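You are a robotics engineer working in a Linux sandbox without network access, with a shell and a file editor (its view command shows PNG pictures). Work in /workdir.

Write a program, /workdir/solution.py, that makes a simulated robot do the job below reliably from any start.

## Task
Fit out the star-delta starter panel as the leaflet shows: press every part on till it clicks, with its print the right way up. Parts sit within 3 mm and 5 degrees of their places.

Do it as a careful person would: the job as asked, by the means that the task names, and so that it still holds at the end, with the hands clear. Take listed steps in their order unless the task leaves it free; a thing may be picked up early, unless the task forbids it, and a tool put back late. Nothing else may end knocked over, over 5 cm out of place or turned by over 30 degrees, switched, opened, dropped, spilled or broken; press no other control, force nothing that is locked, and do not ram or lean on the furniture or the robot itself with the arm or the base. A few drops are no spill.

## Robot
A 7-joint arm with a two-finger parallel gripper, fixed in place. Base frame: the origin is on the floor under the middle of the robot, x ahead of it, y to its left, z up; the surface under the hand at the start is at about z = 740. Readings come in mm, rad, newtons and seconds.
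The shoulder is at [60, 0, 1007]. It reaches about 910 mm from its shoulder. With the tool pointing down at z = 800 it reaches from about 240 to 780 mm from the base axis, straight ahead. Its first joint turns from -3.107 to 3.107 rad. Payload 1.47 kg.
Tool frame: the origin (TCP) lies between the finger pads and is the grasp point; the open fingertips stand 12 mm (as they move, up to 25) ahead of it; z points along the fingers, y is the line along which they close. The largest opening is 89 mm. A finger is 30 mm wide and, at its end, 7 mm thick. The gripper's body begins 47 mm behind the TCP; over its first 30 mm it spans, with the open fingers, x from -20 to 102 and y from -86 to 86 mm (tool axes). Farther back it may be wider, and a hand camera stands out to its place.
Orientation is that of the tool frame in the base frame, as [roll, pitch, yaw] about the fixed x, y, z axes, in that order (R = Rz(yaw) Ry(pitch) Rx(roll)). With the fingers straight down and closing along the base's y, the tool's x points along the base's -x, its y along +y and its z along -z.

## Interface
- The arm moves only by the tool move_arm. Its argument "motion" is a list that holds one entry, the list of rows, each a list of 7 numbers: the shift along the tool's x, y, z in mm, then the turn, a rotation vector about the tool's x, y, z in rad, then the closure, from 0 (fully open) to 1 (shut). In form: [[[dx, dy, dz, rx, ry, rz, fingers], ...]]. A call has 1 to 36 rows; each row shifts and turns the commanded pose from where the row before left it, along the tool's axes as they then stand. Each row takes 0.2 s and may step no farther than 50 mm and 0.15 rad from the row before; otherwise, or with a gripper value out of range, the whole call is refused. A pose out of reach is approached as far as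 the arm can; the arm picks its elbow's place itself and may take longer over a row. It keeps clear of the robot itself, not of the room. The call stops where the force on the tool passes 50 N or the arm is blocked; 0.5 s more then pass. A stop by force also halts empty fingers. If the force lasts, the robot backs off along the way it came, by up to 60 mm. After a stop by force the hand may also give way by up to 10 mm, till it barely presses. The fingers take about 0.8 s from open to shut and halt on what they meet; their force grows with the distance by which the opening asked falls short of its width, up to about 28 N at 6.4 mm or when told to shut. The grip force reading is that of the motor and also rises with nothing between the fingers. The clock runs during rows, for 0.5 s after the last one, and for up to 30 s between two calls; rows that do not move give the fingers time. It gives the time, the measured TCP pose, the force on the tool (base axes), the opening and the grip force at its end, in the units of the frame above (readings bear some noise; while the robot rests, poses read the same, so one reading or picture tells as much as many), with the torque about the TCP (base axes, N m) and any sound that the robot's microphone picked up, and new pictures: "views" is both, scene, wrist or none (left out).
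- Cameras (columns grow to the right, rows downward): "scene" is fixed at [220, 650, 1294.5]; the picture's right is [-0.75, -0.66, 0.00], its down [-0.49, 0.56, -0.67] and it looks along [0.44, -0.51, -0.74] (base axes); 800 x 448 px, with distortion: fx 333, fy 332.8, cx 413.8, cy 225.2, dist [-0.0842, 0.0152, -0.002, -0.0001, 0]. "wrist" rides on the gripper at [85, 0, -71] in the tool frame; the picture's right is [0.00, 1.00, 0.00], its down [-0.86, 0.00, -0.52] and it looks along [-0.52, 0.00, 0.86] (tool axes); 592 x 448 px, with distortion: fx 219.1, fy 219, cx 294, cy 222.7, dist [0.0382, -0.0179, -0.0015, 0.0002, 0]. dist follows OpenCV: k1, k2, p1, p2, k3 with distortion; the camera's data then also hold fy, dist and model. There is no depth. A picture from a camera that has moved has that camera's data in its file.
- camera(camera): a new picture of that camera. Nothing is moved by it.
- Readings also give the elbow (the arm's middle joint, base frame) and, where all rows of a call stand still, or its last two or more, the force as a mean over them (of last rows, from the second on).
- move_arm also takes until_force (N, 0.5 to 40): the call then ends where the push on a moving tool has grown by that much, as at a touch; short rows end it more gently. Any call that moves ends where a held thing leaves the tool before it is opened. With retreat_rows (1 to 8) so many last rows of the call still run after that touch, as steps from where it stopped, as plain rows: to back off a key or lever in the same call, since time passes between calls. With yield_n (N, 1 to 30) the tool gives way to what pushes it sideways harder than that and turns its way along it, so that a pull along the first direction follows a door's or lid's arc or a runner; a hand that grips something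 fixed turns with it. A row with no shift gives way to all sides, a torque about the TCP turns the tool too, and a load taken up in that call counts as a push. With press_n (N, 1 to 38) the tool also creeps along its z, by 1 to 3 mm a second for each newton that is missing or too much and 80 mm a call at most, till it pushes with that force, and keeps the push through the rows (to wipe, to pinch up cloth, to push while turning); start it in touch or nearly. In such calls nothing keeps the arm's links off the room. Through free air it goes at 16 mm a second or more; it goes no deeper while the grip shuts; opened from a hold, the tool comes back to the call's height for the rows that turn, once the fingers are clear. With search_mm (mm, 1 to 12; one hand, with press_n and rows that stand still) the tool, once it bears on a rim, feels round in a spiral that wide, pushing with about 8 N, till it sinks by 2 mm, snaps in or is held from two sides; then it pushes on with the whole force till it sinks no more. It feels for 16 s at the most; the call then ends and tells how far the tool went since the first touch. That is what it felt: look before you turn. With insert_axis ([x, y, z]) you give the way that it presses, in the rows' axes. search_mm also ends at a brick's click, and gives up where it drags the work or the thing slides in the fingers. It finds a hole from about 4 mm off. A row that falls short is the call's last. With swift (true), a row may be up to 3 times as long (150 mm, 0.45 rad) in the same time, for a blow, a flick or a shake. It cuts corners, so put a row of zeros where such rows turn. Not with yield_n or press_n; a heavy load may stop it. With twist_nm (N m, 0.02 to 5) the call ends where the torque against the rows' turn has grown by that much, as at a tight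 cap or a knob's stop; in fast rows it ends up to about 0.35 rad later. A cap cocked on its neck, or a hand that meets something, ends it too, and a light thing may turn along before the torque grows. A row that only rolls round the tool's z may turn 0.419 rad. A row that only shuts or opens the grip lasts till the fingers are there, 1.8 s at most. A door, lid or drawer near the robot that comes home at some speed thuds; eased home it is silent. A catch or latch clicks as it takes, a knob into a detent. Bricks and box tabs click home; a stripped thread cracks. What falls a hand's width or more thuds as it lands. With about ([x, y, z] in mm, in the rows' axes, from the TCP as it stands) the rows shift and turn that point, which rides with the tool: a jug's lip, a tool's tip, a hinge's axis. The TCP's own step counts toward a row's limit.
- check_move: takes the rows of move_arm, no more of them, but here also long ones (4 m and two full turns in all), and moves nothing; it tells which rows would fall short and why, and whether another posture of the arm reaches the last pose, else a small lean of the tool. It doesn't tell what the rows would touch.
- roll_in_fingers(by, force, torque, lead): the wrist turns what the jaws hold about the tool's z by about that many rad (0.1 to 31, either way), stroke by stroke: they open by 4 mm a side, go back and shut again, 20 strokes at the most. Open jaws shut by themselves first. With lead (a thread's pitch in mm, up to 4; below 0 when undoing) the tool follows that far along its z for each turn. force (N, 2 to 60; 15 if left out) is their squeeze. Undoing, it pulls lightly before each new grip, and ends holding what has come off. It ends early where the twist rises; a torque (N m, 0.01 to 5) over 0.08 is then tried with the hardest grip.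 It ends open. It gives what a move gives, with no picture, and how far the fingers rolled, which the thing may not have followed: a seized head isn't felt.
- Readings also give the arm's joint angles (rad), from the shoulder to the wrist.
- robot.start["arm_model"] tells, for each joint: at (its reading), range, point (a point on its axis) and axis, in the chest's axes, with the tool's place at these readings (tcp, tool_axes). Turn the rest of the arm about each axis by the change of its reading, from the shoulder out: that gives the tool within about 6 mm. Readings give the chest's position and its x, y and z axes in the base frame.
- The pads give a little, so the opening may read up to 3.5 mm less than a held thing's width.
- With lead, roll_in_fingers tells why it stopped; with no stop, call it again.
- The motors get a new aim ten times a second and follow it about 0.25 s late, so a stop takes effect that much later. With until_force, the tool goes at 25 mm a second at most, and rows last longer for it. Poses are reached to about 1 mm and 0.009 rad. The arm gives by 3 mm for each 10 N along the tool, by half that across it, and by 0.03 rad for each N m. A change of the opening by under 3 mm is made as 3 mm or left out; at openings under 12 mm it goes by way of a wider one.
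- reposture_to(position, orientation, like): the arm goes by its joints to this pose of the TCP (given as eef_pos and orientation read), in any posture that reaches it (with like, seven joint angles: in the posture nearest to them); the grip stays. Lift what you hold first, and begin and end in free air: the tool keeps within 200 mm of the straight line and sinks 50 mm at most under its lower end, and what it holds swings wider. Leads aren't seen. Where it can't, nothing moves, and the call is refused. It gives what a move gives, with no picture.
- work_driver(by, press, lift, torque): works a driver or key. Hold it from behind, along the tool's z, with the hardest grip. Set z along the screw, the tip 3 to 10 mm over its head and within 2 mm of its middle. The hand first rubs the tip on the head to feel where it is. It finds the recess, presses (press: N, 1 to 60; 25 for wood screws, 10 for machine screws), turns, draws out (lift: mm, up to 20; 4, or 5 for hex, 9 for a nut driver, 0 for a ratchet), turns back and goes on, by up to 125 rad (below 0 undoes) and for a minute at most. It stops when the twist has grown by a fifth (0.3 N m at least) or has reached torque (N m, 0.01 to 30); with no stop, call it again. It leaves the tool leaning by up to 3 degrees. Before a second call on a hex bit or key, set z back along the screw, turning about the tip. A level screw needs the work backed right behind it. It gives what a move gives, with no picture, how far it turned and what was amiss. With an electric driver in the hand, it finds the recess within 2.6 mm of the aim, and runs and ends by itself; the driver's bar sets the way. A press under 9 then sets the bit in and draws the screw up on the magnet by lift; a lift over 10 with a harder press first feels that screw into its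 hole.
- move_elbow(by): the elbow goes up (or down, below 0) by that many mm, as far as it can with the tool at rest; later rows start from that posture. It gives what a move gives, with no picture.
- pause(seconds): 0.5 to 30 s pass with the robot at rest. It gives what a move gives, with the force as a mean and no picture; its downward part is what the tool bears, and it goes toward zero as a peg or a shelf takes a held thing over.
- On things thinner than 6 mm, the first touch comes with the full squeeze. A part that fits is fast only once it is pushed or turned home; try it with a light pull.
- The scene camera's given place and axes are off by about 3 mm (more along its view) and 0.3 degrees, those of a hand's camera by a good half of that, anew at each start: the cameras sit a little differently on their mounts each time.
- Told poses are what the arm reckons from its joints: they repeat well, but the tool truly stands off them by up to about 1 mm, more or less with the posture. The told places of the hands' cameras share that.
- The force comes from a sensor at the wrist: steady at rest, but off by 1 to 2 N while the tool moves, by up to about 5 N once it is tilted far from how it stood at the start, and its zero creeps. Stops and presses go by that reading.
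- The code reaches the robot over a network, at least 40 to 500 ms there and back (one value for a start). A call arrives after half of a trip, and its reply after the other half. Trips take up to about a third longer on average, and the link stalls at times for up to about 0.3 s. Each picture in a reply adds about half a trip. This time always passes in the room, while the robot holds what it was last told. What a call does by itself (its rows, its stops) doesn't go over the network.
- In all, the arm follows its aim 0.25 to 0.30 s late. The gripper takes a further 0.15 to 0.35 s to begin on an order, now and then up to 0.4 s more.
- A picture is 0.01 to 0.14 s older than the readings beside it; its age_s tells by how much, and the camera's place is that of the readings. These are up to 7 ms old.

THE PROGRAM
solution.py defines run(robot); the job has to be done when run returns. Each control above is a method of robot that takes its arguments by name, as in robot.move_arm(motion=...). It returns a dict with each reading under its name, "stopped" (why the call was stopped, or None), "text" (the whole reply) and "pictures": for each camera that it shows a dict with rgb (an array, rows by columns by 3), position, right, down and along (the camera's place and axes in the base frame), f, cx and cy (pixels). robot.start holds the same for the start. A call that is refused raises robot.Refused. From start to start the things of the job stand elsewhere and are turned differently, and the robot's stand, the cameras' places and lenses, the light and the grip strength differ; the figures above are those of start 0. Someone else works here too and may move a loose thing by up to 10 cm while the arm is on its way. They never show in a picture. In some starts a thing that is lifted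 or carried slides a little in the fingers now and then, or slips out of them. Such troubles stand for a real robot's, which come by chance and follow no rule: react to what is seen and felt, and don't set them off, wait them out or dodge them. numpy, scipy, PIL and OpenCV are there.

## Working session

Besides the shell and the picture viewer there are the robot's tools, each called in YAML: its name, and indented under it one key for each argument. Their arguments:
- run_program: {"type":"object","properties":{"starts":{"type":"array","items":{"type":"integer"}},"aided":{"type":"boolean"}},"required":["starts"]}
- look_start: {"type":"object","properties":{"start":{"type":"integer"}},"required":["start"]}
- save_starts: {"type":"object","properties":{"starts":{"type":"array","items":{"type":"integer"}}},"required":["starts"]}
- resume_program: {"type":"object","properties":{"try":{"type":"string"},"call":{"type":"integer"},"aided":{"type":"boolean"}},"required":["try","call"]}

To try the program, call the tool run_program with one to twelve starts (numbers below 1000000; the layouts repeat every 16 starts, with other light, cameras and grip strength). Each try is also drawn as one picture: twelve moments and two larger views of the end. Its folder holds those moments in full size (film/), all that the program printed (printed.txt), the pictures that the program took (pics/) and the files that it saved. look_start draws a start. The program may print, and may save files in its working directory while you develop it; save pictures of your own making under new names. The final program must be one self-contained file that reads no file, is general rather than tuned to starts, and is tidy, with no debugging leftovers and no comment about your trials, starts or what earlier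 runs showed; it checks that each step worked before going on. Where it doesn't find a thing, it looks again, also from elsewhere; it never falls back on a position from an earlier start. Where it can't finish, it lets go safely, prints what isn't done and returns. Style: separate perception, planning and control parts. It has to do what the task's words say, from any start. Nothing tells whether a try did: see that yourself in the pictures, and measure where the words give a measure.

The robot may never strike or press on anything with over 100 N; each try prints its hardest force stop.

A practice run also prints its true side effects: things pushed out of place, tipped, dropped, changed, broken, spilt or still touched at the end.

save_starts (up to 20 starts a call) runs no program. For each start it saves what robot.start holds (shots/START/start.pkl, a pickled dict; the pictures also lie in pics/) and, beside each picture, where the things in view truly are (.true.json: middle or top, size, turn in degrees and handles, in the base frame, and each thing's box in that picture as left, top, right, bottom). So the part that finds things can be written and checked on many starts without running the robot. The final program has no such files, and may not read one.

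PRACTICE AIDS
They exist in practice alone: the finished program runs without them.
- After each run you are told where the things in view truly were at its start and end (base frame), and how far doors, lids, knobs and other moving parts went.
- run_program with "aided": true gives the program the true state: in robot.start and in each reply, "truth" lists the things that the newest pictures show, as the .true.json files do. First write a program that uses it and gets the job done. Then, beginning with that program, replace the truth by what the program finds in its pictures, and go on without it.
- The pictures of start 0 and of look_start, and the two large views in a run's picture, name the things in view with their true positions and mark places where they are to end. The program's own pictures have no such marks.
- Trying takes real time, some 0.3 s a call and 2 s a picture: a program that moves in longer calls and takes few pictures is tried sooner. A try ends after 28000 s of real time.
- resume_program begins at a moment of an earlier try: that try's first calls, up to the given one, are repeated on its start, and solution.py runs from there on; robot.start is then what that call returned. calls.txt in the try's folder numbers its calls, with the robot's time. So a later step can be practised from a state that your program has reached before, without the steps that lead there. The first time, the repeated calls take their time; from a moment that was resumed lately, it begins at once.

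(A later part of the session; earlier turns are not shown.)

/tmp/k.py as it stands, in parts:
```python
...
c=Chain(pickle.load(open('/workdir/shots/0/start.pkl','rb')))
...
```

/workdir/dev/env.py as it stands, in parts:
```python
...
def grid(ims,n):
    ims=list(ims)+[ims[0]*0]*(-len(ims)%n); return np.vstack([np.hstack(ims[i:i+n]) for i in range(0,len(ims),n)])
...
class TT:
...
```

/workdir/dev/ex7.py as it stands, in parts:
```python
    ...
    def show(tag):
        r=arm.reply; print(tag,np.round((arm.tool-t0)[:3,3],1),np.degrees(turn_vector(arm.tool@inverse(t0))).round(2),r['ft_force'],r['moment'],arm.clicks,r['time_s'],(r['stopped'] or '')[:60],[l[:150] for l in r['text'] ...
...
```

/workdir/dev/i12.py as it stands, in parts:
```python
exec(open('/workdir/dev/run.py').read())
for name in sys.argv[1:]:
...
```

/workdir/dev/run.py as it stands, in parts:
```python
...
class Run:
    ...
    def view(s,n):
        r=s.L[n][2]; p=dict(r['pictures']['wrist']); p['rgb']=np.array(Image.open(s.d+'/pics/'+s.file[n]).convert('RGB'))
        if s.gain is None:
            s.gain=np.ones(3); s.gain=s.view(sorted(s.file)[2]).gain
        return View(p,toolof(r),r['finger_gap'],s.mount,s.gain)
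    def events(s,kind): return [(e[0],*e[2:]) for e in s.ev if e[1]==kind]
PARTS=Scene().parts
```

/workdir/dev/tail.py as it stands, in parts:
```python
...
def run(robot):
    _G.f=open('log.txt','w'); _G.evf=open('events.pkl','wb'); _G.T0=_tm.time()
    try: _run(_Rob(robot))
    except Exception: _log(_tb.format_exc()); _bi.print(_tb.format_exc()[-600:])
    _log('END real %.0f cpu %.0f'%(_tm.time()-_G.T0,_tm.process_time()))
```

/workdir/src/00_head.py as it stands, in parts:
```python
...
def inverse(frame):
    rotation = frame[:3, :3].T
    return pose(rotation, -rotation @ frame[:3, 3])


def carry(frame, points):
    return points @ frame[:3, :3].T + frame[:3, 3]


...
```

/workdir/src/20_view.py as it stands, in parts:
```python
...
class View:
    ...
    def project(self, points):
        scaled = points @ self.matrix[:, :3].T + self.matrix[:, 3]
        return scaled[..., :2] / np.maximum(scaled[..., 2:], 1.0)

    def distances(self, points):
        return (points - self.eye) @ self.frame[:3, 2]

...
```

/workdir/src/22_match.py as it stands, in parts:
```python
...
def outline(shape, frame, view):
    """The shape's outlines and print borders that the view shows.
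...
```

run_program:
  starts: [0,1,2,3,4,5]

```text
start 0: the program ran to its end; ended at 1460 s after 599 calls; force stops 0; side effects: none; picture: runs/011_start0/film.png
truly, at the start (base frame, mm): end stop middle [343.0, 490.0, 746.0], turned 6.0 degrees; terminal block middle [436.0, -163.0, 748.0], turned -44.0 degrees; terminal block middle [283.0, -400.0, 748.0], turned -139.0 degrees; terminal block middle [384.0, 288.0, 748.0], turned -79.0 degrees; terminal block middle [648.0, -213.0, 748.0], turned -104.0 degrees; end stop middle [268.0, -172.0, 746.0], turned -47.0 degrees; timer base middle [571.0, 227.0, 754.0], turned -109.0 degrees; control breaker middle [479.0, 405.0, 778.0], turned -78.0 degrees; three-pole breaker middle [504.0, 313.0, 767.0], turned -95.0 degrees; relay base middle [565.0, -390.0, 754.0], turned 171.0 degrees; overload relay middle [501.0, -251.0, 774.0], turned -72.0 degrees; small contactor middle [404.0, -247.0, 780.0], turned -80.0 degrees; small contactor middle [435.0, 588.0, 762.0], turned 42.0 degrees; main contactor middle [274.0, 253.0, 767.0], turned -61.0 degrees; auxiliary block middle [231.0, 66.0, 756.0], turned 107.0 degrees; plug-in timer middle [487.0, 480.0, 760.0], turned 130.0 degrees
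truly, at the end (base frame, mm): end stop middle [477.0, -84.0, 769.0], turned 90.0 degrees; terminal block middle [477.0, -6.0, 775.0], turned 90.0 degrees; terminal block middle [477.0, -26.0, 775.0], turned -90.0 degrees; terminal block middle [477.0, -46.0, 775.0], turned 90.0 degrees; terminal block middle [477.0, -66.0, 775.0], turned 90.0 degrees; end stop middle [477.0, 12.0, 769.0], turned 90.0 degrees; timer base middle [477.0, 62.0, 762.0], turned -90.0 degrees; control breaker middle [477.0, 111.0, 786.0], turned -90.0 degrees; three-pole breaker middle [477.0, 163.0, 786.0], turned -90.0 degrees; relay base middle [353.0, -80.0, 762.0], turned -90.0 degrees; overload relay middle [353.0, -21.0, 782.0], turned -90.0 degrees; small contactor middle [353.0, 40.0, 788.0], turned -90.0 degrees; small contactor middle [353.0, 101.0, 788.0], turned -90.0 degrees; main contactor middle [353.0, 167.0, 791.0], turned -90.0 degrees; auxiliary block middle [353.0, 167.0, 844.0], turned -90.0 degrees; plug-in timer middle [477.0, 62.0, 802.0], turned -91.0 degrees
All parts are mounted.

start 1: the program ran to its end; ended at 1524 s after 655 calls; force stops 0; side effects: none; picture: runs/011_start1/film.png
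truly, at the start (base frame, mm): end stop middle [467.0, 552.0, 746.0], turned -17.0 degrees; terminal block middle [627.0, -167.0, 748.0], turned -126.0 degrees; terminal block middle [371.0, -395.0, 748.0], turned 33.0 degrees; terminal block middle [290.0, 268.0, 748.0], turned -103.0 degrees; terminal block middle [308.0, -300.0, 748.0], turned -27.0 degrees; end stop middle [314.0, -214.0, 746.0], turned -20.0 degrees; timer base middle [633.0, 462.0, 754.0], turned 118.0 degrees; control breaker middle [430.0, 342.0, 778.0], turned -87.0 degrees; three-pole breaker middle [604.0, 170.0, 778.0], turned 36.0 degrees; relay base middle [604.0, -427.0, 754.0], turned 54.0 degrees; overload relay middle [454.0, -246.0, 762.0], turned -13.0 degrees; small contactor middle [666.0, -297.0, 762.0], turned -102.0 degrees; small contactor middle [719.0, 299.0, 762.0], turned 47.0 degrees; main contactor middle [427.0, 236.0, 767.0], turned -139.0 degrees; auxiliary block middle [444.0, 413.0, 756.0], turned 78.0 degrees; plug-in timer middle [597.0, 352.0, 760.0], turned -92.0 degrees
truly, at the end (base frame, mm): end stop middle [527.0, -38.0, 769.0], turned -90.0 degrees; terminal block middle [527.0, -56.0, 775.0], turned 90.0 degrees; terminal block middle [527.0, -76.0, 775.0], turned 90.0 degrees; terminal block middle [527.0, -96.0, 775.0], turned 90.0 degrees; terminal block middle [527.0, -116.0, 775.0], turned -90.0 degrees; timer base middle [527.0, 12.0, 762.0], turned -90.0 degrees; control breaker middle [527.0, 61.0, 786.0], turned -90.0 degrees; three-pole breaker middle [527.0, 113.0, 786.0], turned -90.0 degrees; relay base middle [403.0, -130.0, 762.0], turned -90.0 degrees; overload relay middle [403.0, -71.0, 782.0], turned -90.0 degrees; small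 contactor middle [403.0, 51.0, 788.0], turned -90.0 degrees; small contactor middle [403.0, -10.0, 788.0], turned -90.0 degrees; main contactor middle [403.0, 117.0, 791.0], turned -90.0 degrees; auxiliary block middle [403.0, 117.0, 844.0], turned -90.0 degrees; plug-in timer middle [527.0, 12.0, 802.0], turned -90.0 degrees; plug-in relay middle [403.0, -130.0, 790.0], turned -90.0 degrees
All parts are mounted.

start 2: the program ran to its end; ended at 1098 s after 366 calls; force stops 0; side effects: none; picture: runs/011_start2/film.png
truly, at the start (base frame, mm): end stop middle [583.0, 144.0, 746.0], turned 39.0 degrees; terminal block middle [262.0, -415.0, 748.0], turned 23.0 degrees; terminal block middle [472.0, -246.0, 748.0], turned -7.0 degrees; terminal block middle [290.0, 241.0, 748.0], turned -69.0 degrees; terminal block middle [582.0, 1.0, 748.0], turned 5.0 degrees; end stop middle [617.0, -240.0, 746.0], turned -111.0 degrees; timer base middle [650.0, 515.0, 754.0], turned -65.0 degrees; control breaker middle [387.0, 329.0, 778.0], turned -81.0 degrees; three-pole breaker middle [505.0, 297.0, 767.0], turned -75.0 degrees; relay base middle [721.0, -292.0, 754.0], turned 24.0 degrees; overload relay middle [494.0, -373.0, 762.0], turned -101.0 degrees; small contactor middle [341.0, -167.0, 762.0], turned -119.0 degrees; small contactor middle [419.0, 480.0, 762.0], turned 16.0 degrees; main contactor middle [279.0, 347.0, 767.0], turned -103.0 degrees; auxiliary block middle [260.0, 150.0, 756.0], turned -75.0 degrees; plug-in timer middle [725.0, 346.0, 760.0], turned -6.0 degrees
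truly, at the end (base frame, mm): end stop middle [459.0, -192.0, 746.0], turned 67.0 degrees; terminal block middle [477.0, -6.0, 775.0], turned 90.0 degrees; terminal block middle [477.0, -26.0, 775.0], turned -90.0 degrees; terminal block middle [477.0, -46.0, 775.0], turned -90.0 degrees; terminal block middle [477.0, -66.0, 775.0], turned 90.0 degrees; end stop middle [579.0, -173.0, 746.0], turned 112.0 degrees; timer base middle [650.0, 515.0, 754.0], turned -65.0 degrees; control breaker middle [387.0, 329.0, 778.0], turned -81.0 degrees; three-pole breaker middle [505.0, 297.0, 767.0], turned -75.0 degrees; relay base middle [721.0, -292.0, 754.0], turned 24.0 degrees; overload relay middle [494.0, -373.0, 762.0], turned -101.0 degrees; small contactor middle [341.0, -167.0, 762.0], turned -119.0 degrees; small contactor middle [419.0, 480.0, 762.0], turned 16.0 degrees; main contactor middle [279.0, 347.0, 767.0], turned -103.0 degrees; auxiliary block middle [260.0, 150.0, 756.0], turned -75.0 degrees; plug-in relay middle [264.0, -280.0, 751.0], turned 25.0 degrees
k)
                                              ~^^^^^^^^^^
  File "solution.py", line 1130, in refit
    frame, quality = fit_widely(part.shape, part.pose, [view], np.eye(3), 14, 0.3, ON_BENCH)
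                     ~~~~~~~~~~^^^^^^^^^^^^^^^^^^^^^^^^^^^^^^^^^^^^^^^^^^^^^^^^^^^^^^^^^^^^^
  File "solution.py", line 2251, in fit_widely
    r=_fw(*a); _F.last=r; return r
  File "solution.py", line 871, in fit_widely
    scores = np.zeros((len(turned), len(shifts)))
numpy._core._exceptions._ArrayMemoryError: Unable to allocate 106. GiB for an array with shape (1477, 9610000) and data type float64

start 3: the program ran to its end; ended at 1571 s after 662 calls; force stops 0; side effects: none; picture: runs/011_start3/film.png
truly, at the start (base frame, mm): end stop middle [347.0, 435.0, 746.0], turned 146.0 degrees; terminal block middle [447.0, -80.0, 767.0], turned 79.0 degrees; terminal block middle [277.0, 18.0, 748.0], turned 15.0 degrees; terminal block middle [351.0, 609.0, 748.0], turned 21.0 degrees; terminal block middle [629.0, -16.0, 748.0], turned 8.0 degrees; end stop middle [532.0, -108.0, 746.0], turned 106.0 degrees; timer base middle [473.0, 605.0, 754.0], turned -14.0 degrees; control breaker middle [518.0, 425.0, 778.0], turned -118.0 degrees; three-pole breaker middle [629.0, 390.0, 767.0], turned -111.0 degrees; relay base middle [649.0, -353.0, 754.0], turned -174.0 degrees; overload relay middle [598.0, -195.0, 762.0], turned 1.0 degrees; small contactor middle [466.0, -212.0, 762.0], turned 70.0 degrees; small contactor middle [275.0, 286.0, 762.0], turned 18.0 degrees; main contactor middle [407.0, 339.0, 767.0], turned 179.0 degrees; auxiliary block middle [712.0, 492.0, 756.0], turned -166.0 degrees; plug-in timer middle [629.0, 242.0, 760.0], turned -84.0 degrees
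truly, at the end (base frame, mm): end stop middle [527.0, 62.0, 769.0], turned 90.0 degrees; terminal block middle [527.0, 44.0, 775.0], turned -90.0 degrees; terminal block middle [527.0, 24.0, 775.0], turned 91.0 degrees; terminal block middle [527.0, 4.0, 775.0], turned -90.0 degrees; terminal block middle [527.0, -16.0, 775.0], turned 90.0 degrees; end stop middle [527.0, -34.0, 769.0], turned 90.0 degrees; timer base middle [527.0, 112.0, 762.0], turned -90.0 degrees; control breaker middle [527.0, 161.0, 786.0], turned -90.0 degrees; three-pole breaker middle [527.0, 213.0, 786.0], turned -90.0 degrees; relay base middle [403.0, -30.0, 762.0], turned -90.0 degrees; overload relay middle [403.0, 29.0, 782.0], turned -90.0 degrees; small contactor middle [403.0, 151.0, 788.0], turned -90.0 degrees; small contactor middle [403.0, 90.0, 788.0], turned -90.0 degrees; main contactor middle [403.0, 217.0, 791.0], turned -90.0 degrees; auxiliary block middle [403.0, 217.0, 844.0], turned -90.0 degrees; plug-in timer middle [527.0, 112.0, 802.0], turned -89.0 degrees
All parts are mounted.

start 4: the program ran to its end; ended at 1417 s after 623 calls; force stops 0; side effects: none; picture: runs/011_start4/film.png
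truly, at the start (base frame, mm): end stop middle [575.0, 27.0, 746.0], turned -126.0 degrees; terminal block middle [248.0, -412.0, 748.0], turned 9.0 degrees; terminal block middle [340.0, -739.0, 748.0], turned 156.0 degrees; terminal block middle [333.0, 200.0, 748.0], turned -97.0 degrees; terminal block middle [306.0, -613.0, 748.0], turned 23.0 degrees; end stop middle [231.0, -266.0, 746.0], turned 154.0 degrees; timer base middle [434.0, 225.0, 754.0], turned 178.0 degrees; control breaker middle [421.0, 102.0, 778.0], turned -84.0 degrees; three-pole breaker middle [473.0, -6.0, 767.0], turned 166.0 degrees; relay base middle [461.0, -552.0, 754.0], turned 158.0 degrees; overload relay middle [590.0, -656.0, 762.0], turned 28.0 degrees; small contactor middle [363.0, -488.0, 762.0], turned -74.0 degrees; small contactor middle [550.0, 123.0, 780.0], turned -106.0 degrees; main contactor middle [731.0, 68.0, 767.0], turned 170.0 degrees; auxiliary block middle [340.0, -27.0, 756.0], turned -54.0 degrees; plug-in timer middle [633.0, 249.0, 760.0], turned 165.0 degrees
truly, at the end (base frame, mm): end stop middle [477.0, -288.0, 769.0], turned 90.0 degrees; terminal block middle [477.0, -306.0, 775.0], turned -90.0 degrees; terminal block middle [477.0, -326.0, 775.0], turned -90.0 degrees; terminal block middle [477.0, -346.0, 775.0], turned 90.0 degrees; terminal block middle [477.0, -366.0, 775.0], turned 90.0 degrees; timer base middle [477.0, -238.0, 762.0], turned -90.0 degrees; control breaker middle [477.0, -189.0, 786.0], turned -90.0 degrees; three-pole breaker middle [477.0, -137.0, 786.0], turned -90.0 degrees; relay base middle [353.0, -380.0, 762.0], turned -90.0 degrees; overload relay middle [353.0, -321.0, 782.0], turned -90.0 degrees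; small contactor middle [353.0, -199.0, 788.0], turned -90.0 degrees; small contactor middle [353.0, -260.0, 788.0], turned -90.0 degrees; main contactor middle [353.0, -132.0, 791.0], turned -90.0 degrees; auxiliary block middle [353.0, -132.0, 844.0], turned -90.0 degrees; plug-in timer middle [475.0, -238.0, 802.0], turned -91.0 degrees; plug-in relay middle [353.0, -380.0, 790.0], turned -89.0 degrees
Not done: the plug-in timer is upside down.

start 5: the program ran to its end; ended at 1379 s after 588 calls; force stops 0; side effects: none; picture: runs/011_start5/film.png
truly, at the start (base frame, mm): end stop middle [178.0, -260.0, 746.0], turned -64.0 degrees; terminal block middle [279.0, -578.0, 748.0], turned 49.0 degrees; terminal block middle [48.0, -412.0, 748.0], turned -122.0 degrees; terminal block middle [683.0, -13.0, 748.0], turned 41.0 degrees; terminal block middle [53.0, -574.0, 748.0], turned 118.0 degrees; end stop middle [-60.0, -576.0, 746.0], turned 126.0 degrees; timer base middle [674.0, -131.0, 754.0], turned -106.0 degrees; control breaker middle [424.0, -127.0, 778.0], turned -103.0 degrees; three-pole breaker middle [544.0, 39.0, 767.0], turned -35.0 degrees; relay base middle [129.0, -617.0, 754.0], turned 28.0 degrees; overload relay middle [44.0, -742.0, 762.0], turned 86.0 degrees; small contactor middle [144.0, -468.0, 762.0], turned -165.0 degrees; small contactor middle [663.0, -285.0, 762.0], turned 72.0 degrees; main contactor middle [558.0, -198.0, 767.0], turned 1.0 degrees; auxiliary block middle [387.0, -26.0, 756.0], turned 129.0 degrees; plug-in timer middle [444.0, 43.0, 760.0], turned 39.0 degrees
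truly, at the end (base frame, mm): end stop middle [346.0, -400.0, 769.0], turned 45.0 degrees; terminal block middle [333.0, -412.0, 775.0], turned 45.0 degrees; terminal block middle [319.0, -426.0, 775.0], turned 45.0 degrees; terminal block middle [305.0, -441.0, 775.0], turned -135.0 degrees; terminal block middle [291.0, -455.0, 775.0], turned 45.0 degrees; end stop middle [278.0, -467.0, 769.0], turned 45.0 degrees; timer base middle [381.0, -364.0, 762.0], turned -135.0 degrees; control breaker middle [416.0, -330.0, 786.0], turned -135.0 degrees; three-pole breaker middle [453.0, -293.0, 786.0], turned -135.0 degrees; relay base middle [193.0, -377.0, 762.0], turned -135.0 degrees; overload relay middle [235.0, -335.0, 782.0], turned -135.0 degrees; small contactor middle [321.0, -249.0, 788.0], turned -135.0 degrees; small contactor middle [278.0, -292.0, 788.0], turned -135.0 degrees; main contactor middle [368.0, -202.0, 791.0], turned -135.0 degrees; auxiliary block middle [368.0, -202.0, 844.0], turned -135.0 degrees; plug-in timer middle [381.0, -364.0, 802.0], turned -135.0 degrees
All parts are mounted.
```

```bash
cd /workdir
cat > dev/show.sh <<'EOF'
#!/bin/sh
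grep -v '^#[0-9]* [0-9]*s     ' /workdir/runs/$1/log.txt | cut -c1-${2:-170}
EOF
chmod +x dev/show.sh; for s in 0 1 2 3 4 5; do echo == $s; dev/show.sh 011_start$s | grep -E 'PRINT|SLID|BAD|GONE|hidden|FIND|AFRESH|PRESSTOP|END|STOCK|False'; done
```

```text
== 0
#54 136s FIND [('auxiliary block', None)]
#54 136s STOCK mount [ 1.37  0.71  3.35 -0.04  0.15 -0.01] panel [415.6   49.65 740.02   0.02  -0.03 -90.04] lost ['auxiliary block']
#169 412s SLID blue terminal block q0.87 [-1.1 -0.1 -1. ]
#180 445s SLID blue terminal block q0.94 [-2.1  1.   0.2]
#226 555s SLID left end stop q0.79 [0.5 0.6 0.4]
#228 560s INHAND left end stop hidden
#247 606s SLID right end stop q0.88 [-9.8 12.4  6.8]
#263 646s SLID right end stop q0.84 [-1.3 -0.1  0.1]
#265 651s INHAND right end stop hidden
#292 722s SLID three-pole breaker q0.62 [0.5 0.2 0.1]
#353 866s SLID main contactor q0.70 [0.4 0.5 0.1]
#375 917s SLID delta contactor q0.82 [ 1.8  0.2 -0.1]
#462 1114s SLID plug-in relay q0.82 [-6.  5. 15.]
#484 1166s PRESSED plug-in relay False touch 7.6 8:6.1 S10:6.8 14:5.1 21:3.4 off [-1.4 -1.   4.7] [ 1.1 -1.2 -0.3]
#551 1330s FIND [('auxiliary block', ([232.0, 67.0, 756.0], [0.0, 0.0, 1.0]))]
#558 1353s SLID auxiliary block q0.82 [-4.7  9.8 14.6]
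#559 1356s SLID auxiliary block q0.83 [ 2.5 -4.3 -0.3]
#583 1426s SLID auxiliary block q0.69 [ 1.   0.2 -2.1]
#599 1459s PRINT All parts are mounted.
#599 1459s END real 1104 cpu 56
== 1
#28 68s STOCK mount [ 0.79 -1.06 -2.21  0.06  0.   -0.01] panel [463.7   -1.23 739.99  -0.03  -0.01 -90.07] lost []
#46 124s SLID yellow terminal block q0.88 [-3.2  0.2  0.3]
#65 168s SLID green terminal block q0.74 [-2.   1.5  0.8]
#78 202s SLID green terminal block q0.87 [-2.3  0.4  0.2]
#97 240s SLID red terminal block q0.68 [-7.5 12.6  5.1]
#111 274s SLID red terminal block q0.94 [-0.9 -0.2 -0.4]
#132 324s SLID blue terminal block q0.76 [-1.8 -0.5 -0.4]
#163 387s SLID left end stop q0.91 [-10.4  12.4  14. ]
#164 393s SLID left end stop q0.96 [-1.4  0.4 -0. ]
#177 424s SLID left end stop q0.72 [ -0.3   2.7 -17. ]
#191 449s PRINT Trying again: the fingers missed the left end stop.
#192 455s REVIEW left end stop q0.47 d21.8 BAD GONE;
#192 455s PRINT Trying again: a part is no longer where it was.
#197 472s FIND [('left end stop', ([363.0, -328.0, 746.0], [-1.0, 0.0, 0.0]))]
#204 492s SLID left end stop q0.71 [-12.9  19.1  25.3]
#217 520s SLID left end stop q0.89 [-12.   14.8  14.5]
#231 550s SLID left end stop q0.73 [1.4 0.5 0.1]
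#233 554s INHAND left end stop hidden
#262 615s SLID right end stop q0.92 [-10.    9.2  14.3]
#265 626s SLID right end stop q0.91 [-6.5 12.   0.6]
#280 661s INHAND right end stop hidden
#295 691s SLID three-pole breaker q0.77 [ 2.4  0.3 -0.1]
#339 785s SLID timer base q0.80 [ 23.6  -5.3 -16.8]
#340 789s SLID timer base q0.84 [-1.8  0.8  0.2]
#343 794s PRINT Trying again: something is under the timer base.
#348 802s PRINT Trying again: something is under the timer base.
#353 813s SLID timer base q0.75 [ 2.  -0.3 -0.6]
#356 818s PRINT Trying again: something is under the timer base.
#358 826s SLID timer base q0.76 [-5.6  4.5  4.6]
#489 1134s SLID overload relay q0.75 [-2.5  0.8 -0.2]
#517 1201s SLID relay base q0.78 [-2.9 -0.2  1.8]
#566 1306s SLID plug-in timer q0.69 [-0.4  1.1 -0.9]
#578 1335s SLID plug-in timer q0.62 [-0.8 -2.3 -4. ]
#608 1424s SLID auxiliary block q0.55 [-9.5  8.5 13.9]
#611 1431s SLID auxiliary block q0.74 [ 10.8  -5.  -13.1]
#625 1461s SLID auxiliary block q0.62 [ 2.4 -2.7  6.8]
#639 1492s SLID auxiliary block q0.68 [ 0.2  1.1 -0.3]
#655 1524s PRINT All parts are mounted.
#655 1524s END real 1164 cpu 66
== 2
#32 87s STOCK mount [-1.21  0.4   1.1  -0.    0.14 -0.23] panel [413.92  49.28 740.    -0.03  -0.01 -89.98] lost []
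#42 125s SLID yellow terminal block q0.69 [-2.4  6.5  9.6]
#45 137s SLID yellow terminal block q0.86 [ 2.2 -0.3 -0.6]
#73 206s SLID green terminal block q0.83 [ 0.3  1.2 -0.1]
#84 235s SLID green terminal block q0.89 [0.8 0.4 0.5]
#118 320s SLID red terminal block q0.69 [-7.8 14.5  6.1]
#162 442s SLID blue terminal block q0.79 [ 1.3  1.  -0.7]
#198 533s REVIEW left end stop q0.90 d2.3; overload relay q0.02 d0.0 BAD GONE;
#198 533s PRINT Trying again: a part is no longer where it was.
#201 544s FIND [('overload relay', ([492.0, -373.0, 762.0], [1.0, -0.0, -0.0]))]
#202 550s REVIEW left end stop q0.87 d0.3; overload relay q0.01 d0.0 BAD GONE;
#202 550s PRINT Trying again: a part is no longer where it was.
#205 561s FIND [('overload relay', ([493.0, -372.0, 762.0], [-1.0, 0.0, -0.0]))]
#206 567s REVIEW left end stop q0.87 d0.1; overload relay q0.01 d0.0 BAD GONE;
#206 567s PRINT Trying again: a part is no longer where it was.
#209 578s FIND [('overload relay', ([493.0, -372.0, 762.0], [1.0, -0.0, -0.0]))]
#210 584s REVIEW left end stop q0.83 d0.1; overload relay q0.01 d0.0 BAD GONE;
#210 584s PRINT Trying again: a part is no longer where it was.
#210 584s AFRESH
#237 658s REVIEW left end stop q0.91 d0.7; overload relay q0.01 d0.0 BAD GONE;
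#237 658s PRINT Trying again: a part is no longer where it was.
#240 669s FIND [('overload relay', ([493.0, -372.0, 762.0], [-1.0, 0.0, 0.0]))]
#241 676s REVIEW left end stop q0.89 d0.3; overload relay q0.01 d0.0 BAD GONE;
#241 676s PRINT Trying again: a part is no longer where it was.
#244 687s FIND [('overload relay', ([493.0, -372.0, 762.0], [1.0, -0.0, 0.0]))]
#245 693s REVIEW left end stop q0.88 d0.3; overload relay q0.01 d0.0 BAD GONE;
#245 693s PRINT Trying again: a part is no longer where it was.
#248 704s FIND [('overload relay', ([493.0, -372.0, 762.0], [1.0, -0.0, 0.0]))]
#249 710s REVIEW left end stop q0.88 d0.2; overload relay q0.01 d0.0 BAD GONE;
#249 710s PRINT Trying again: a part is no longer where it was.
#249 710s AFRESH
#270 769s REVIEW left end stop q0.88 d0.7; overload relay q0.01 d0.0 BAD GONE;
#270 769s PRINT Trying again: a part is no longer where it was.
#273 780s FIND [('overload relay', ([493.0, -372.0, 762.0], [-1.0, 0.0, 0.0]))]
#274 786s REVIEW left end stop q0.89 d0.4; overload relay q0.02 d0.0 BAD GONE;
#274 786s PRINT Trying again: a part is no longer where it was.
#277 797s FIND [('overload relay', ([493.0, -372.0, 762.0], [-1.0, 0.0, 0.0]))]
#278 803s REVIEW left end stop q0.87 d0.2; overload relay q0.01 d0.0 BAD GONE;
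#278 803s PRINT Trying again: a part is no longer where it was.
#281 814s FIND [('overload relay', ([493.0, -373.0, 762.0], [1.0, -0.0, 0.0]))]
#282 820s REVIEW left end stop q0.89 d0.2; overload relay q0.01 d0.0 BAD GONE;
#282 820s PRINT Trying again: a part is no longer where it was.
#282 820s AFRESH
#305 885s REVIEW left end stop q0.89 d0.9; overload relay q0.01 d0.0 BAD GONE;
#305 885s PRINT Trying again: a part is no longer where it was.
#308 896s FIND [('overload relay', ([493.0, -372.0, 762.0], [-1.0, 0.0, -0.0]))]
#309 902s REVIEW left end stop q0.89 d0.7; overload relay q0.01 d0.0 BAD GONE;
#309 902s PRINT Trying again: a part is no longer where it was.
#312 913s FIND [('overload relay', ([493.0, -372.0, 762.0], [1.0, -0.0, -0.0]))]
#313 920s REVIEW left end stop q0.88 d0.6; overload relay q0.01 d0.0 BAD GONE;
#313 920s PRINT Trying again: a part is no longer where it was.
#316 930s FIND [('overload relay', ([493.0, -372.0, 762.0], [1.0, -0.0, -0.0]))]
#317 937s REVIEW left end stop q0.86 d0.3; overload relay q0.02 d0.0 BAD GONE;
#317 937s PRINT Trying again: a part is no longer where it was.
#317 937s AFRESH
#340 1004s REVIEW left end stop q0.91 d1.2; overload relay q0.01 d0.0 BAD GONE;
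#340 1004s PRINT Trying again: a part is no longer where it was.
#343 1015s FIND [('overload relay', ([493.0, -372.0, 762.0], [-1.0, 0.0, -0.0]))]
#344 1021s REVIEW left end stop q0.84 d0.2; overload relay q0.01 d0.0 BAD GONE;
#344 1021s PRINT Trying again: a part is no longer where it was.
#347 1032s FIND [('overload relay', ([494.0, -373.0, 762.0], [-1.0, 0.0, 0.0]))]
#348 1039s REVIEW left end stop q0.87 d0.5; overload relay q0.01 d0.0 BAD GONE;
#348 1039s PRINT Trying again: a part is no longer where it was.
#351 1050s FIND [('overload relay', ([493.0, -372.0, 762.0], [-1.0, 0.0, 0.0]))]
#366 1097s END real 733 cpu 60
== 3
#28 69s STOCK mount [ 0.84  0.72 -2.79 -0.1  -0.08  0.03] panel [465.62  99.4  739.97  -0.03   0.   -89.98] lost []
#36 96s SLID yellow terminal block q0.83 [-1.8  2.4  2.2]
#53 128s SLID green terminal block q0.90 [-1.4  5.   8.1]
#68 169s SLID green terminal block q0.69 [-6.4 13.5  9.3]
#69 172s SLID green terminal block q0.68 [ 0.7  1.4 -0.8]
#120 292s SLID red terminal block q0.91 [0.3 0.8 0.5]
#139 334s SLID blue terminal block q0.72 [-5.6 16.6 19.8]
#146 350s REVIEW blue terminal block q0.53 d13.9 BAD GONE;
#146 350s PRINT Trying again: a part is no longer where it was.
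#149 363s FIND [('blue terminal block', ([537.0, -325.0, 748.0], [-1.0, 0.0, 0.0]))]
#169 412s SLID blue terminal block q0.84 [-2.7  0.8  0.6]
#188 453s SLID left end stop q0.84 [ 1.5  0.7 -0.4]
#200 484s SLID left end stop q0.90 [ 1.3  0.4 -0.8]
#241 572s SLID right end stop q0.86 [-7.   8.  13.9]
#242 578s SLID right end stop q0.87 [ 0.9 -2.  -3.4]
#253 605s SLID right end stop q0.73 [-0.2  1.   0.9]
#272 644s SLID three-pole breaker q0.72 [-0.9  1.2  0.3]
#273 647s SLID three-pole breaker q0.73 [-0.7 -0.   0.3]
#296 709s SLID three-pole breaker q0.72 [1.2 0.6 0.1]
#341 804s SLID timer base q0.82 [ 0.8  0.3 -0. ]
#371 878s SLID main contactor q0.85 [ 1.7  0.1 -0. ]
#447 1063s SLID star contactor q0.78 [0.9 1.6 0.3]
#495 1172s SLID relay base q0.77 [-6.7  4.1  5.7]
#498 1178s SLID relay base q0.85 [ 8.3 -3.  -7.4]
#510 1203s SLID relay base q0.70 [-1.3  0.1 -0. ]
#528 1242s SLID plug-in relay q0.87 [-8.1  5.1 14.5]
#540 1269s SLID plug-in relay q0.86 [-6.6  9.6 13.8]
#555 1311s SLID plug-in relay q0.72 [-3.7  4.5 -6.3]
#606 1429s SLID plug-in timer q0.75 [ 1.3 -0.1 -0.1]
#645 1537s SLID auxiliary block q0.68 [1.  0.4 1.2]
#662 1571s PRINT All parts are mounted.
#662 1571s END real 1177 cpu 70
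== 4
#32 74s STOCK mount [ 0.64  0.23  1.08  0.    0.09 -0.05] panel [ 413.6  -250.45  740.01   -0.02   -0.    -90.13] lost []
#42 107s SLID yellow terminal block q0.79 [-0.9  0.2 -0.3]
#91 223s SLID green terminal block q0.74 [-2.5 12.2  4.4]
#103 250s SLID green terminal block q0.83 [0.1 0.8 0.8]
#123 292s SLID red terminal block q0.71 [-8.3 13.1  6.2]
#163 381s SLID blue terminal block q0.73 [-4.5  8.2  8.4]
#203 470s SLID left end stop q0.94 [-9.  10.5  7.7]
#217 503s INHAND left end stop hidden
#235 538s SLID right end stop q0.66 [ 1.5 -0.6 -2.3]
#247 565s SLID right end stop q0.92 [-9.2 10.4  9.3]
#261 596s INHAND right end stop hidden
#323 723s SLID timer base q0.68 [ 0.5 -0.4  1.8]
#447 1012s SLID overload relay q0.77 [ 1.1  1.6 -0.3]
#461 1045s SLID overload relay q0.62 [0.9 0.6 1.3]
#490 1107s SLID relay base q0.70 [ 1.6 -0.3 -0.8]
#507 1141s SLID plug-in relay q0.87 [-8.9  5.9 13.7]
#522 1178s SLID plug-in relay q0.77 [ 6.9 -2.3 -7.3]
#555 1265s SLID plug-in timer q0.59 [-0.1  0.6 -1.1]
#567 1291s SLID plug-in timer q0.66 [ 0.5 -1.2 -0.3]
#623 1417s PRINT Not done: the plug-in timer is upside down.
#623 1417s END real 1085 cpu 65
== 5
#28 66s STOCK mount [ 1.62 -0.09 -0.18 -0.11  0.12  0.02] panel [ 330.25 -328.38  740.     -0.03    0.02 -134.83] lost []
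#34 88s PRINT Trying again: the fingers missed the yellow terminal block.
#35 89s REVIEW yellow terminal block q0.08 d17.1 BAD GONE;
#35 89s PRINT Trying again: a part is no longer where it was.
#40 101s FIND [('yellow terminal block', ([204.0, -534.0, 748.0], [-1.0, 0.0, -0.0]))]
#92 213s SLID green terminal block q0.85 [-1.6  0.1 -0.3]
#155 360s SLID blue terminal block q0.86 [1.1 0.9 0.3]
#197 457s SLID left end stop q0.77 [0.1 1.6 0.8]
#216 503s SLID right end stop q0.78 [ 0.4  1.5 -1. ]
#239 567s SLID right end stop q0.83 [0.2 1.6 1.2]
#241 571s INHAND right end stop hidden
#269 633s SLID three-pole breaker q0.73 [-0.7 -0.1 -0.8]
#335 782s SLID main contactor q0.79 [-1.7  0.2  0.1]
#356 824s SLID delta contactor q0.68 [1.4 1.5 1.6]
#467 1088s SLID relay base q0.78 [-2.7 -0.1  1.3]
#482 1118s SLID plug-in relay q0.82 [-7.5  5.9 16. ]
#519 1210s PRESSED plug-in relay False touch 6.7 8:5.7 S10:6.1 14:5.1 21:3.4 off [-2.1 -3.1  3.8] [ 3.2 -2.6  0.1]
#553 1286s SLID plug-in timer q0.77 [-1.4  0.1  0.2]
#588 1379s PRINT All parts are mounted.
#588 1379s END real 1039 cpu 56
```

```bash
cd /workdir && for s in 0 1 3 4 5; do echo == $s; dev/show.sh 011_start$s 200 | grep -E 'PRESSED' | sed 's/^#\([0-9]*\) [0-9]*s PRESSED/\1/; s/ terminal block//; s/ True//'; done
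```

```text
== 0
86 yellow touch 1.8 8:1.8 14:1.7 21:1.6 28:0.9 off [-0.7  0.7  0.9] [ 0.2 -0.1  0.1]
115 green touch 1.9 8:2.0 14:1.9 21:1.8 28:0.9 off [-0.4  0.4  1. ] [0.2 0.1 0.1]
148 red touch 1.8 8:1.7 14:1.5 21:1.4 28:0.4 off [0.6 0.4 0.5] [0.1 0.6 0.1]
189 blue touch 1.2 8:1.1 14:1.0 21:0.8 28:0.1 off [ 0.5 -0.4  0.1] [0.2 0.2 0.1]
234 left end stop touch 1.3 8:1.1 14:1.0 21:-0.0 off [-0.2  0.3 -0. ] [ 0.1 -0.3 -0.2]
270 right end stop touch 1.8 8:1.6 14:0.4 off [-0.6  0.1  0.5] [ 0.1  0.3 -0.1]
299 three-pole breaker touch 1.6 8:1.4 14:1.4 21:1.2 28:0.3 off [-0.1  0.   0.3] [ 0.  -0.2  0.1]
315 control breaker touch 4.8 8:1.5 14:1.4 21:0.2 off [0.3 0.5 0.3] [-0.2 -0.   0.2]
332 timer base touch 1.5 8:1.4 14:1.3 21:1.2 28:0.2 off [0.2 0.5 0.2] [ 0.3 -0.1  0.1]
363 main contactor touch 1.3 8:1.2 14:0.9 21:0.8 28:0.8 34:-0.1 off [ 0.1 -0.3 -0.1] [-0.   0.   0.1]
399 delta contactor touch 1.7 8:1.6 14:1.6 21:1.6 28:1.4 34:0.4 off [-0.7  0.   0.4] [-0.   0.1  0.1]
417 star contactor touch 2.6 8:2.4 14:2.3 21:2.1 28:1.0 off [ 0.2 -0.3  1. ] [0.3 0.  0.1]
434 overload relay touch 1.5 8:1.4 14:1.4 21:1.3 28:0.3 off [-0.1  0.4  0.3] [ 0.1 -0.   0.2]
448 relay base touch 4.1 8:0.4 off [-1.1  0.1  0.4] [ 0.1 -0.2 -0. ]
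484 plug-in relay False touch 7.6 8:6.1 S10:6.8 14:5.1 21:3.4 off [-1.4 -1.   4.7] [ 1.1 -1.2 -0.3]
494 plug-in relay touch 8.2 8:6.0 S10:6.4 14:5.1 21:3.6 28:-0.1 off [-0.6 -1.2  0.2] [1.4 0.2 1. ]
525 plug-in timer touch 7.4 8:5.8 S10:4.0 14:3.8 21:0.2 off [-0.9 -0.   0.3] [ 0.4 -0.2 -0.5]
591 auxiliary block touch 4.0 8:1.7 14:1.5 21:0.5 off [ 0.6 -0.6  0.3] [0.2 1.1 0.2]
== 1
54 yellow touch 0.8 8:0.7 14:0.6 21:-0.3 off [ 0.2  0.4 -0.3] [-0.   0.1 -0.1]
86 green touch 1.1 8:0.9 14:0.7 21:-0.3 off [ 0.5  0.4 -0.3] [-0.   0.3  0.1]
119 red touch 1.6 8:1.4 14:1.3 21:0.2 off [0.  0.7 0.2] [ 0.2  0.1 -0.1]
152 blue touch 1.2 8:1.1 14:1.0 21:0.9 28:-0.1 off [ 0.4  0.6 -0.1] [0.3 0.  0.1]
239 left end stop touch 1.4 8:1.3 14:1.0 21:-0.2 off [-0.1  0.9 -0.2] [ 0.2 -0.5 -0.2]
287 right end stop touch 1.5 8:1.5 14:1.4 21:1.3 28:0.4 off [0.7 0.5 0.4] [ 0.3  0.2 -0. ]
303 three-pole breaker touch 1.5 8:1.5 14:1.4 21:0.2 off [-0.3  0.7  0.2] [-0.2 -0.1  0. ]
319 control breaker touch 1.7 8:1.6 14:1.1 21:0.2 off [0.1 0.7 0.2] [-0.1 -0.  -0.2]
381 timer base touch 3.8 8:1.3 14:1.2 21:1.1 28:0.3 off [-0.9  0.6  0.4] [ 0.3  0.2 -0.1]
410 main contactor touch 2.1 8:2.0 14:1.9 21:1.7 28:0.5 off [-0.5  1.1  0.5] [-0.6  0.   0.1]
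443 delta contactor touch 1.8 8:1.5 14:1.4 21:1.4 28:1.4 34:-0.1 off [ 0.2  1.1 -0.1] [-0.4  0.2  0.1]
475 star contactor touch 1.6 8:1.4 14:1.4 21:1.3 28:0.0 off [-1.1  0.9  0. ] [-0.5  0.2  0.1]
509 overload relay touch 1.6 8:1.5 14:1.7 21:1.6 28:0.6 off [0.2 0.6 0.6] [-0.   0.1  0.1]
525 relay base touch 1.9 8:1.5 14:1.4 21:0.5 off [0.1 0.3 0.5] [ 0.1  0.4 -0.3]
555 plug-in relay touch 6.8 8:5.6 S10:6.2 14:3.8 21:-0.1 off [-0.3  0.8 -0. ] [ 0.1 -0.4  0. ]
600 plug-in timer touch 7.1 8:5.6 S10:5.6 14:4.8 21:3.1 28:-0.6 off [-1.   0.4 -0.5] [ 0.7  0.3 -0.2]
647 auxiliary block touch 1.2 8:1.1 14:0.6 21:-0.3 off [-1.4 -0.5  0. ] [0.7 0.1 0.1]
== 3
45 yellow touch 1.1 8:-0.7 14:-1.2 21:-1.3 28:-2.0 off [-2.7 -0.3 -2. ] [ 0.1 -0.8 -0.1]
88 green touch 1.8 8:1.6 14:1.1 21:0.5 off [ 0.5 -0.2  0.5] [0.  0.4 0.2]
129 red touch 0.9 8:0.7 14:0.6 21:0.5 28:-0.6 off [-0.4 -0.3 -0.6] [0.2 0.4 0.1]
177 blue touch 3.7 8:0.6 14:0.5 21:-0.4 off [ 0.9 -0.8 -0.4] [0.1 0.5 0.1]
219 left end stop touch 3.8 8:1.2 14:1.1 21:0.1 off [-0.5 -1.3  0.1] [-0.  -0.1 -0.2]
262 right end stop touch 0.3 8:0.2 14:0.1 21:-0.1 28:-1.2 off [-0.9 -0.4 -1.2] [0.2 0.3 0. ]
304 three-pole breaker touch 0.9 8:0.8 14:0.8 21:0.0 off [-0.7  0.1  0. ] [-0.2 -0.   0.1]
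321 control breaker touch 1.4 8:1.4 14:1.3 21:1.2 28:0.1 off [-0.6 -1.1  0.1] [-0.1  0.1 -0. ]
350 timer base touch 1.7 8:1.6 14:1.5 21:1.5 28:0.3 off [-0.2 -0.5  0.3] [ 0.3 -0.   0.1]
380 main contactor touch 1.8 8:1.7 14:1.6 21:1.5 28:0.7 off [ 0.6 -0.2  0.7] [-0.  -0.1  0. ]
414 delta contactor touch 2.0 8:1.9 14:1.7 21:1.5 28:0.8 off [-0.1 -0.4  0.8] [ 0.  -0.1 -0. ]
456 star contactor touch 0.4 8:0.2 14:0.1 21:0.1 28:-1.2 off [-0.7 -0.3 -1.2] [-0.2 -0.3  0. ]
487 overload relay touch 4.6 8:1.8 14:1.8 21:1.7 28:1.6 34:0.6 off [-0.8 -0.6  0.6] [ 0.4 -0.   0. ]
519 relay base touch 3.9 8:1.6 14:1.5 21:1.4 28:0.4 off [-0.4 -0.7  0.4] [ 0.2 -0.1 -0.3]
581 plug-in relay touch 7.9 8:5.7 S10:6.3 14:4.6 21:3.0 28:-0.5 off [-0.  -1.2 -0.4] [1.3 0.4 0.4]
615 plug-in timer touch 8.1 8:5.9 S10:4.1 14:3.7 21:0.3 off [ 0.3 -0.9  0.4] [0.8 0.1 0.9]
654 auxiliary block touch 2.3 8:1.8 14:1.6 21:1.3 28:0.4 off [ 0.2 -0.7  0.7] [ 0.6 -0.2 -0.1]
== 4
64 yellow touch 2.0 8:1.9 14:1.8 21:1.8 28:0.8 off [0.1 1.1 0.8] [ 0.1 -0.1 -0.2]
112 green touch 1.1 8:0.9 14:0.9 21:0.8 28:-0.8 off [ 0.6  0.5 -0.7] [0.2 0.5 0.3]
148 red touch 1.6 8:1.5 14:1.4 21:1.3 28:0.5 off [-0.9  1.1  0.5] [ 0.4  0.1 -0.1]
182 blue touch 1.8 8:1.4 14:0.7 off [-0.2  1.4  0.7] [ 0.   0.2 -0.2]
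224 left end stop touch 1.5 8:1.2 14:1.1 21:1.0 28:0.1 off [-0.6  1.1  0.1] [ 0.1 -0.3 -0.2]
267 right end stop touch 1.4 8:1.3 14:1.1 21:0.1 off [0.7 1.  0.2] [ 0.1  0.  -0.2]
299 three-pole breaker touch 7.8 8:1.2 14:1.1 21:1.0 28:0.1 off [-1.6  1.1  0.1] [ 0.1 -0.2 -0.1]
315 control breaker touch 1.5 8:1.4 14:1.4 21:0.3 off [-0.4  1.2  0.3] [-0.  -0.1 -0.1]
331 timer base touch 2.8 8:2.3 14:1.7 21:1.4 off [0.4 0.  1.4] [0.1 0.8 0.2]
374 main contactor touch 4.9 8:1.7 14:1.8 21:1.7 28:1.6 34:0.6 off [1.5 0.7 0.6] [0.2 0.  0. ]
413 delta contactor touch 5.5 8:1.5 14:1.4 21:1.5 28:0.4 off [-1.3  1.1  0.4] [-0.2  0.3  0.1]
433 star contactor touch 4.7 8:1.8 14:1.4 21:1.3 28:1.2 34:0.2 off [0.2 1.4 0.2] [-0.3  0.1 -0.2]
482 overload relay touch 1.5 8:1.5 14:1.5 21:1.4 28:1.3 34:0.2 off [1.  1.  0.2] [ 0.4 -0.4 -0. ]
499 relay base touch 2.1 8:1.9 14:1.8 21:1.7 28:0.5 off [-0.7  0.7  0.5] [ 0.1 -0.6 -0.2]
544 plug-in relay touch 7.1 8:5.3 S10:3.6 14:3.0 21:-0.6 off [ 0.6  0.7 -0.6] [ 0.3 -0.3  0.6]
588 plug-in timer touch 6.6 8:5.8 S10:3.5 14:3.4 21:0.8 off [-0.5 -1.3  0.8] [ 2.9 -0.2 -0.4]
617 auxiliary block touch 1.6 8:1.5 14:1.5 21:0.5 off [-1.6 -0.2  0.5] [ 0.6 -0.2  0. ]
== 5
68 yellow touch 1.9 8:1.8 14:1.6 21:0.6 off [-0.9 -0.7  0.5] [ 0.4 -0.1 -0.2]
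101 green touch 1.9 8:1.8 14:1.3 21:1.1 28:0.3 off [ 0.9 -0.5  0.3] [0.1 0.5 0.3]
134 red touch 3.8 8:1.8 14:1.4 21:1.3 28:0.5 off [ 1.9 -0.8  0.5] [0.4 0.3 0.1]
163 blue touch 1.2 8:1.0 14:0.7 21:-0.3 off [ 0.3 -0.8 -0.3] [0.1 0.6 0.2]
205 left end stop touch 2.0 8:-0.2 14:-0.3 21:-1.4 off [ 0.7 -0.7 -1.4] [-0.2 -0.5 -0. ]
247 right end stop touch 3.4 8:0.1 14:-0.1 21:-1.3 off [ 1.2 -0.1 -1.3] [-0.3  1.2  0.2]
279 three-pole breaker touch 1.9 8:1.6 14:1.6 21:1.5 28:1.4 34:0.1 off [ 1.  -0.   0.1] [0.5 0.7 0. ]
294 control breaker touch 1.7 8:1.6 14:0.5 off [ 0.3 -0.9  0.5] [-0.1 -0.   0.1]
314 timer base touch 4.4 8:2.0 14:1.9 21:1.8 28:1.8 34:0.7 off [ 0.8 -0.7  0.7] [0.6 0.1 0. ]
344 main contactor touch 1.8 8:1.5 14:1.4 21:1.3 28:0.3 off [0.7 0.1 0.3] [0.1 0.  0.1]
377 delta contactor touch 1.8 8:1.6 14:1.6 21:1.6 28:1.5 34:0.3 off [-0.2 -0.1  0.3] [-0.1 -0.1  0. ]
411 star contactor touch 1.7 8:1.6 14:1.5 21:1.4 28:1.4 34:-0.2 off [-0.1 -0.6 -0.2] [-0.  -0.   0.1]
457 overload relay touch 2.1 8:2.0 14:1.9 21:1.8 28:0.8 off [ 0.1 -0.3  0.8] [ 0.1 -0.  -0.1]
473 relay base touch 2.4 8:2.2 14:2.0 21:1.0 off [ 0.6 -0.   1. ] [ 0.3 -0.8  0.1]
519 plug-in relay False touch 6.7 8:5.7 S10:6.1 14:5.1 21:3.4 off [-2.1 -3.1  3.8] [ 3.2 -2.6  0.1]
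529 plug-in relay touch 7.4 8:5.6 S10:6.1 14:5.2 21:3.5 28:0.1 off [ 0.1 -2.7  0.2] [3.2 0.6 0.5]
563 plug-in timer touch 7.8 8:6.0 S10:5.6 14:5.1 21:3.0 28:0.1 off [ 0.9 -1.7  0.2] [ 1.6 -0.   0.1]
582 auxiliary block touch 4.5 8:1.7 14:1.7 21:1.5 28:0.5 off [ 1.2 -1.9  0.9] [ 1.   0.1 -0.1]
```

View /workdir/runs/011_start4/film.png

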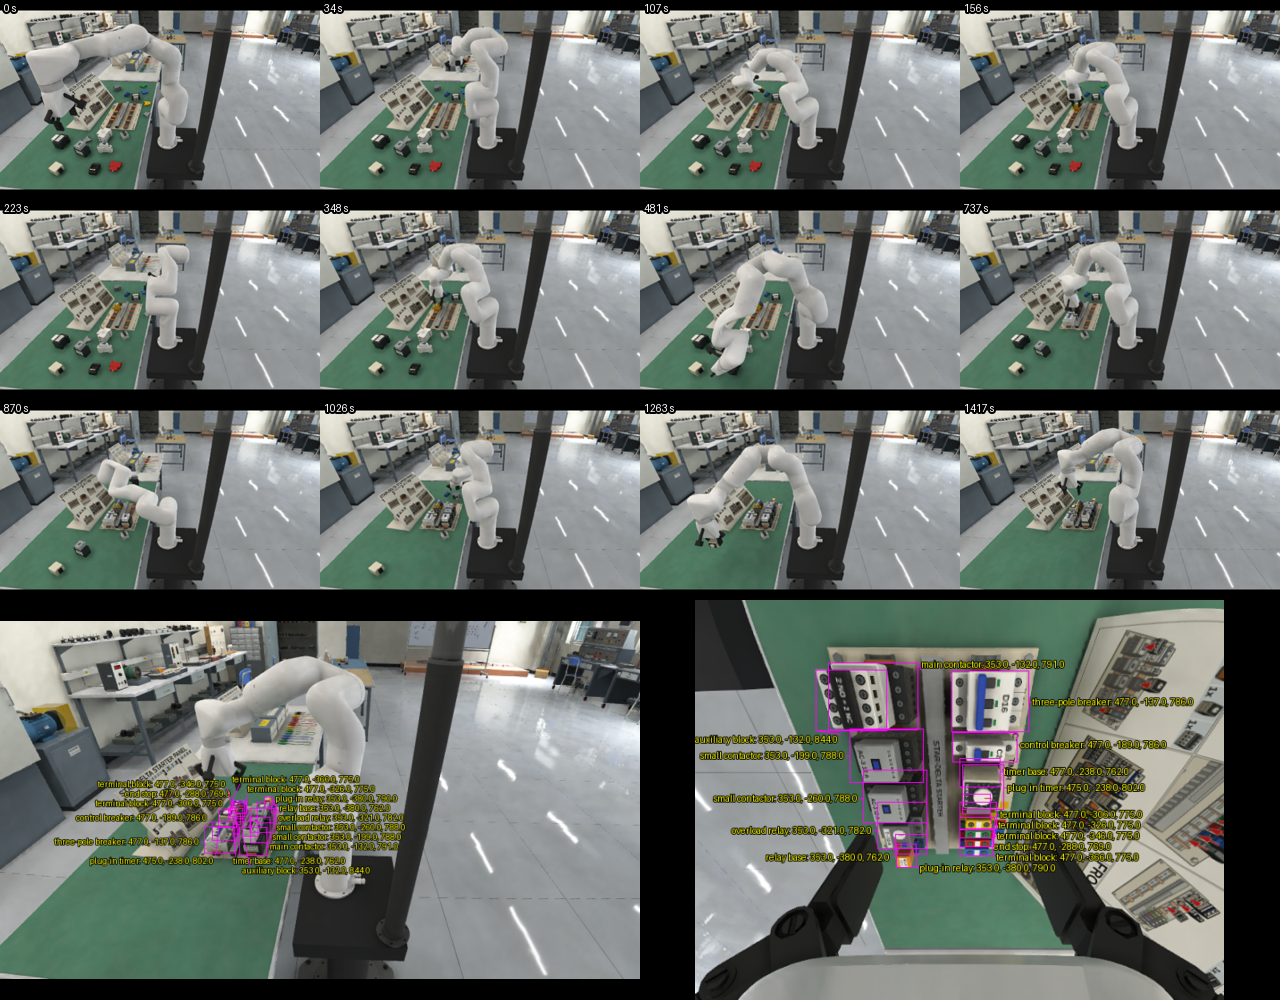

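```bash
cd /workdir && cat > dev/j1.py <<'EOF'
exec(open('/workdir/dev/run.py').read())
ims=[]
for a in sys.argv[1:]:
    name,n=a.split(':'); n=int(n); R=Run(name); ev=R.events('seen'); k=[i for i,e in enumerate(ev) if e[0]==n][0]
    g=[e[0] for e in R.events('grip') if e[0]<=n][-1]; ref=[e for e in ev if e[0]==g][0]; e=ev[k]; p=PARTS[e[1]]
    v0,v1=R.view(g),R.view(n)
    for v,G,tag,show in ((v0,ref[3],f'{name[-2:]} {g} ref',1),(v1,e[2],f'{n} old',1),(v1,e[3],f'{n} new',1)):
        t=TT(p.shape,v.tool@inverse(G)); c=TT(p.shape,v.tool@inverse(ref[3])); u=v.project(carry(c.pose,p.shape.middle)); s=p.shape.radius*v.lens[0,0]/v.distances(carry(c.pose,p.shape.middle))*1.5; N=220; kk=N/(2*s)
        M=np.array([[kk,0,N/2-kk*u[0]],[0,kk,N/2-kk*u[1]]]); im=cv2.warpAffine(np.clip(255*(v.rgb*v.gain/255)**.8,0,255).astype(np.uint8)[...,::-1],M,(N,N),flags=cv2.INTER_CUBIC)
        for q in v.project(outline(t.shape,t.pose,v)[0])@M[:,:2].T+M[:,2]: cv2.circle(im,(int(q[0]*8),int(q[1]*8)),6,(255,0,255),-1,cv2.LINE_AA,3)
        cv2.putText(im,tag,(2,12),0,.45,(0,255,255)); ims.append(im)
cv2.imwrite('v/a.png',grid(ims,6))
EOF
python dev/j1.py 011_start1:97 011_start1:163 011_start0:247 011_start0:462 011_start0:558 011_start3:139 011_start1:339 011_start3:495 011_start4:91 011_start1:608
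```

```text
(no output)
```

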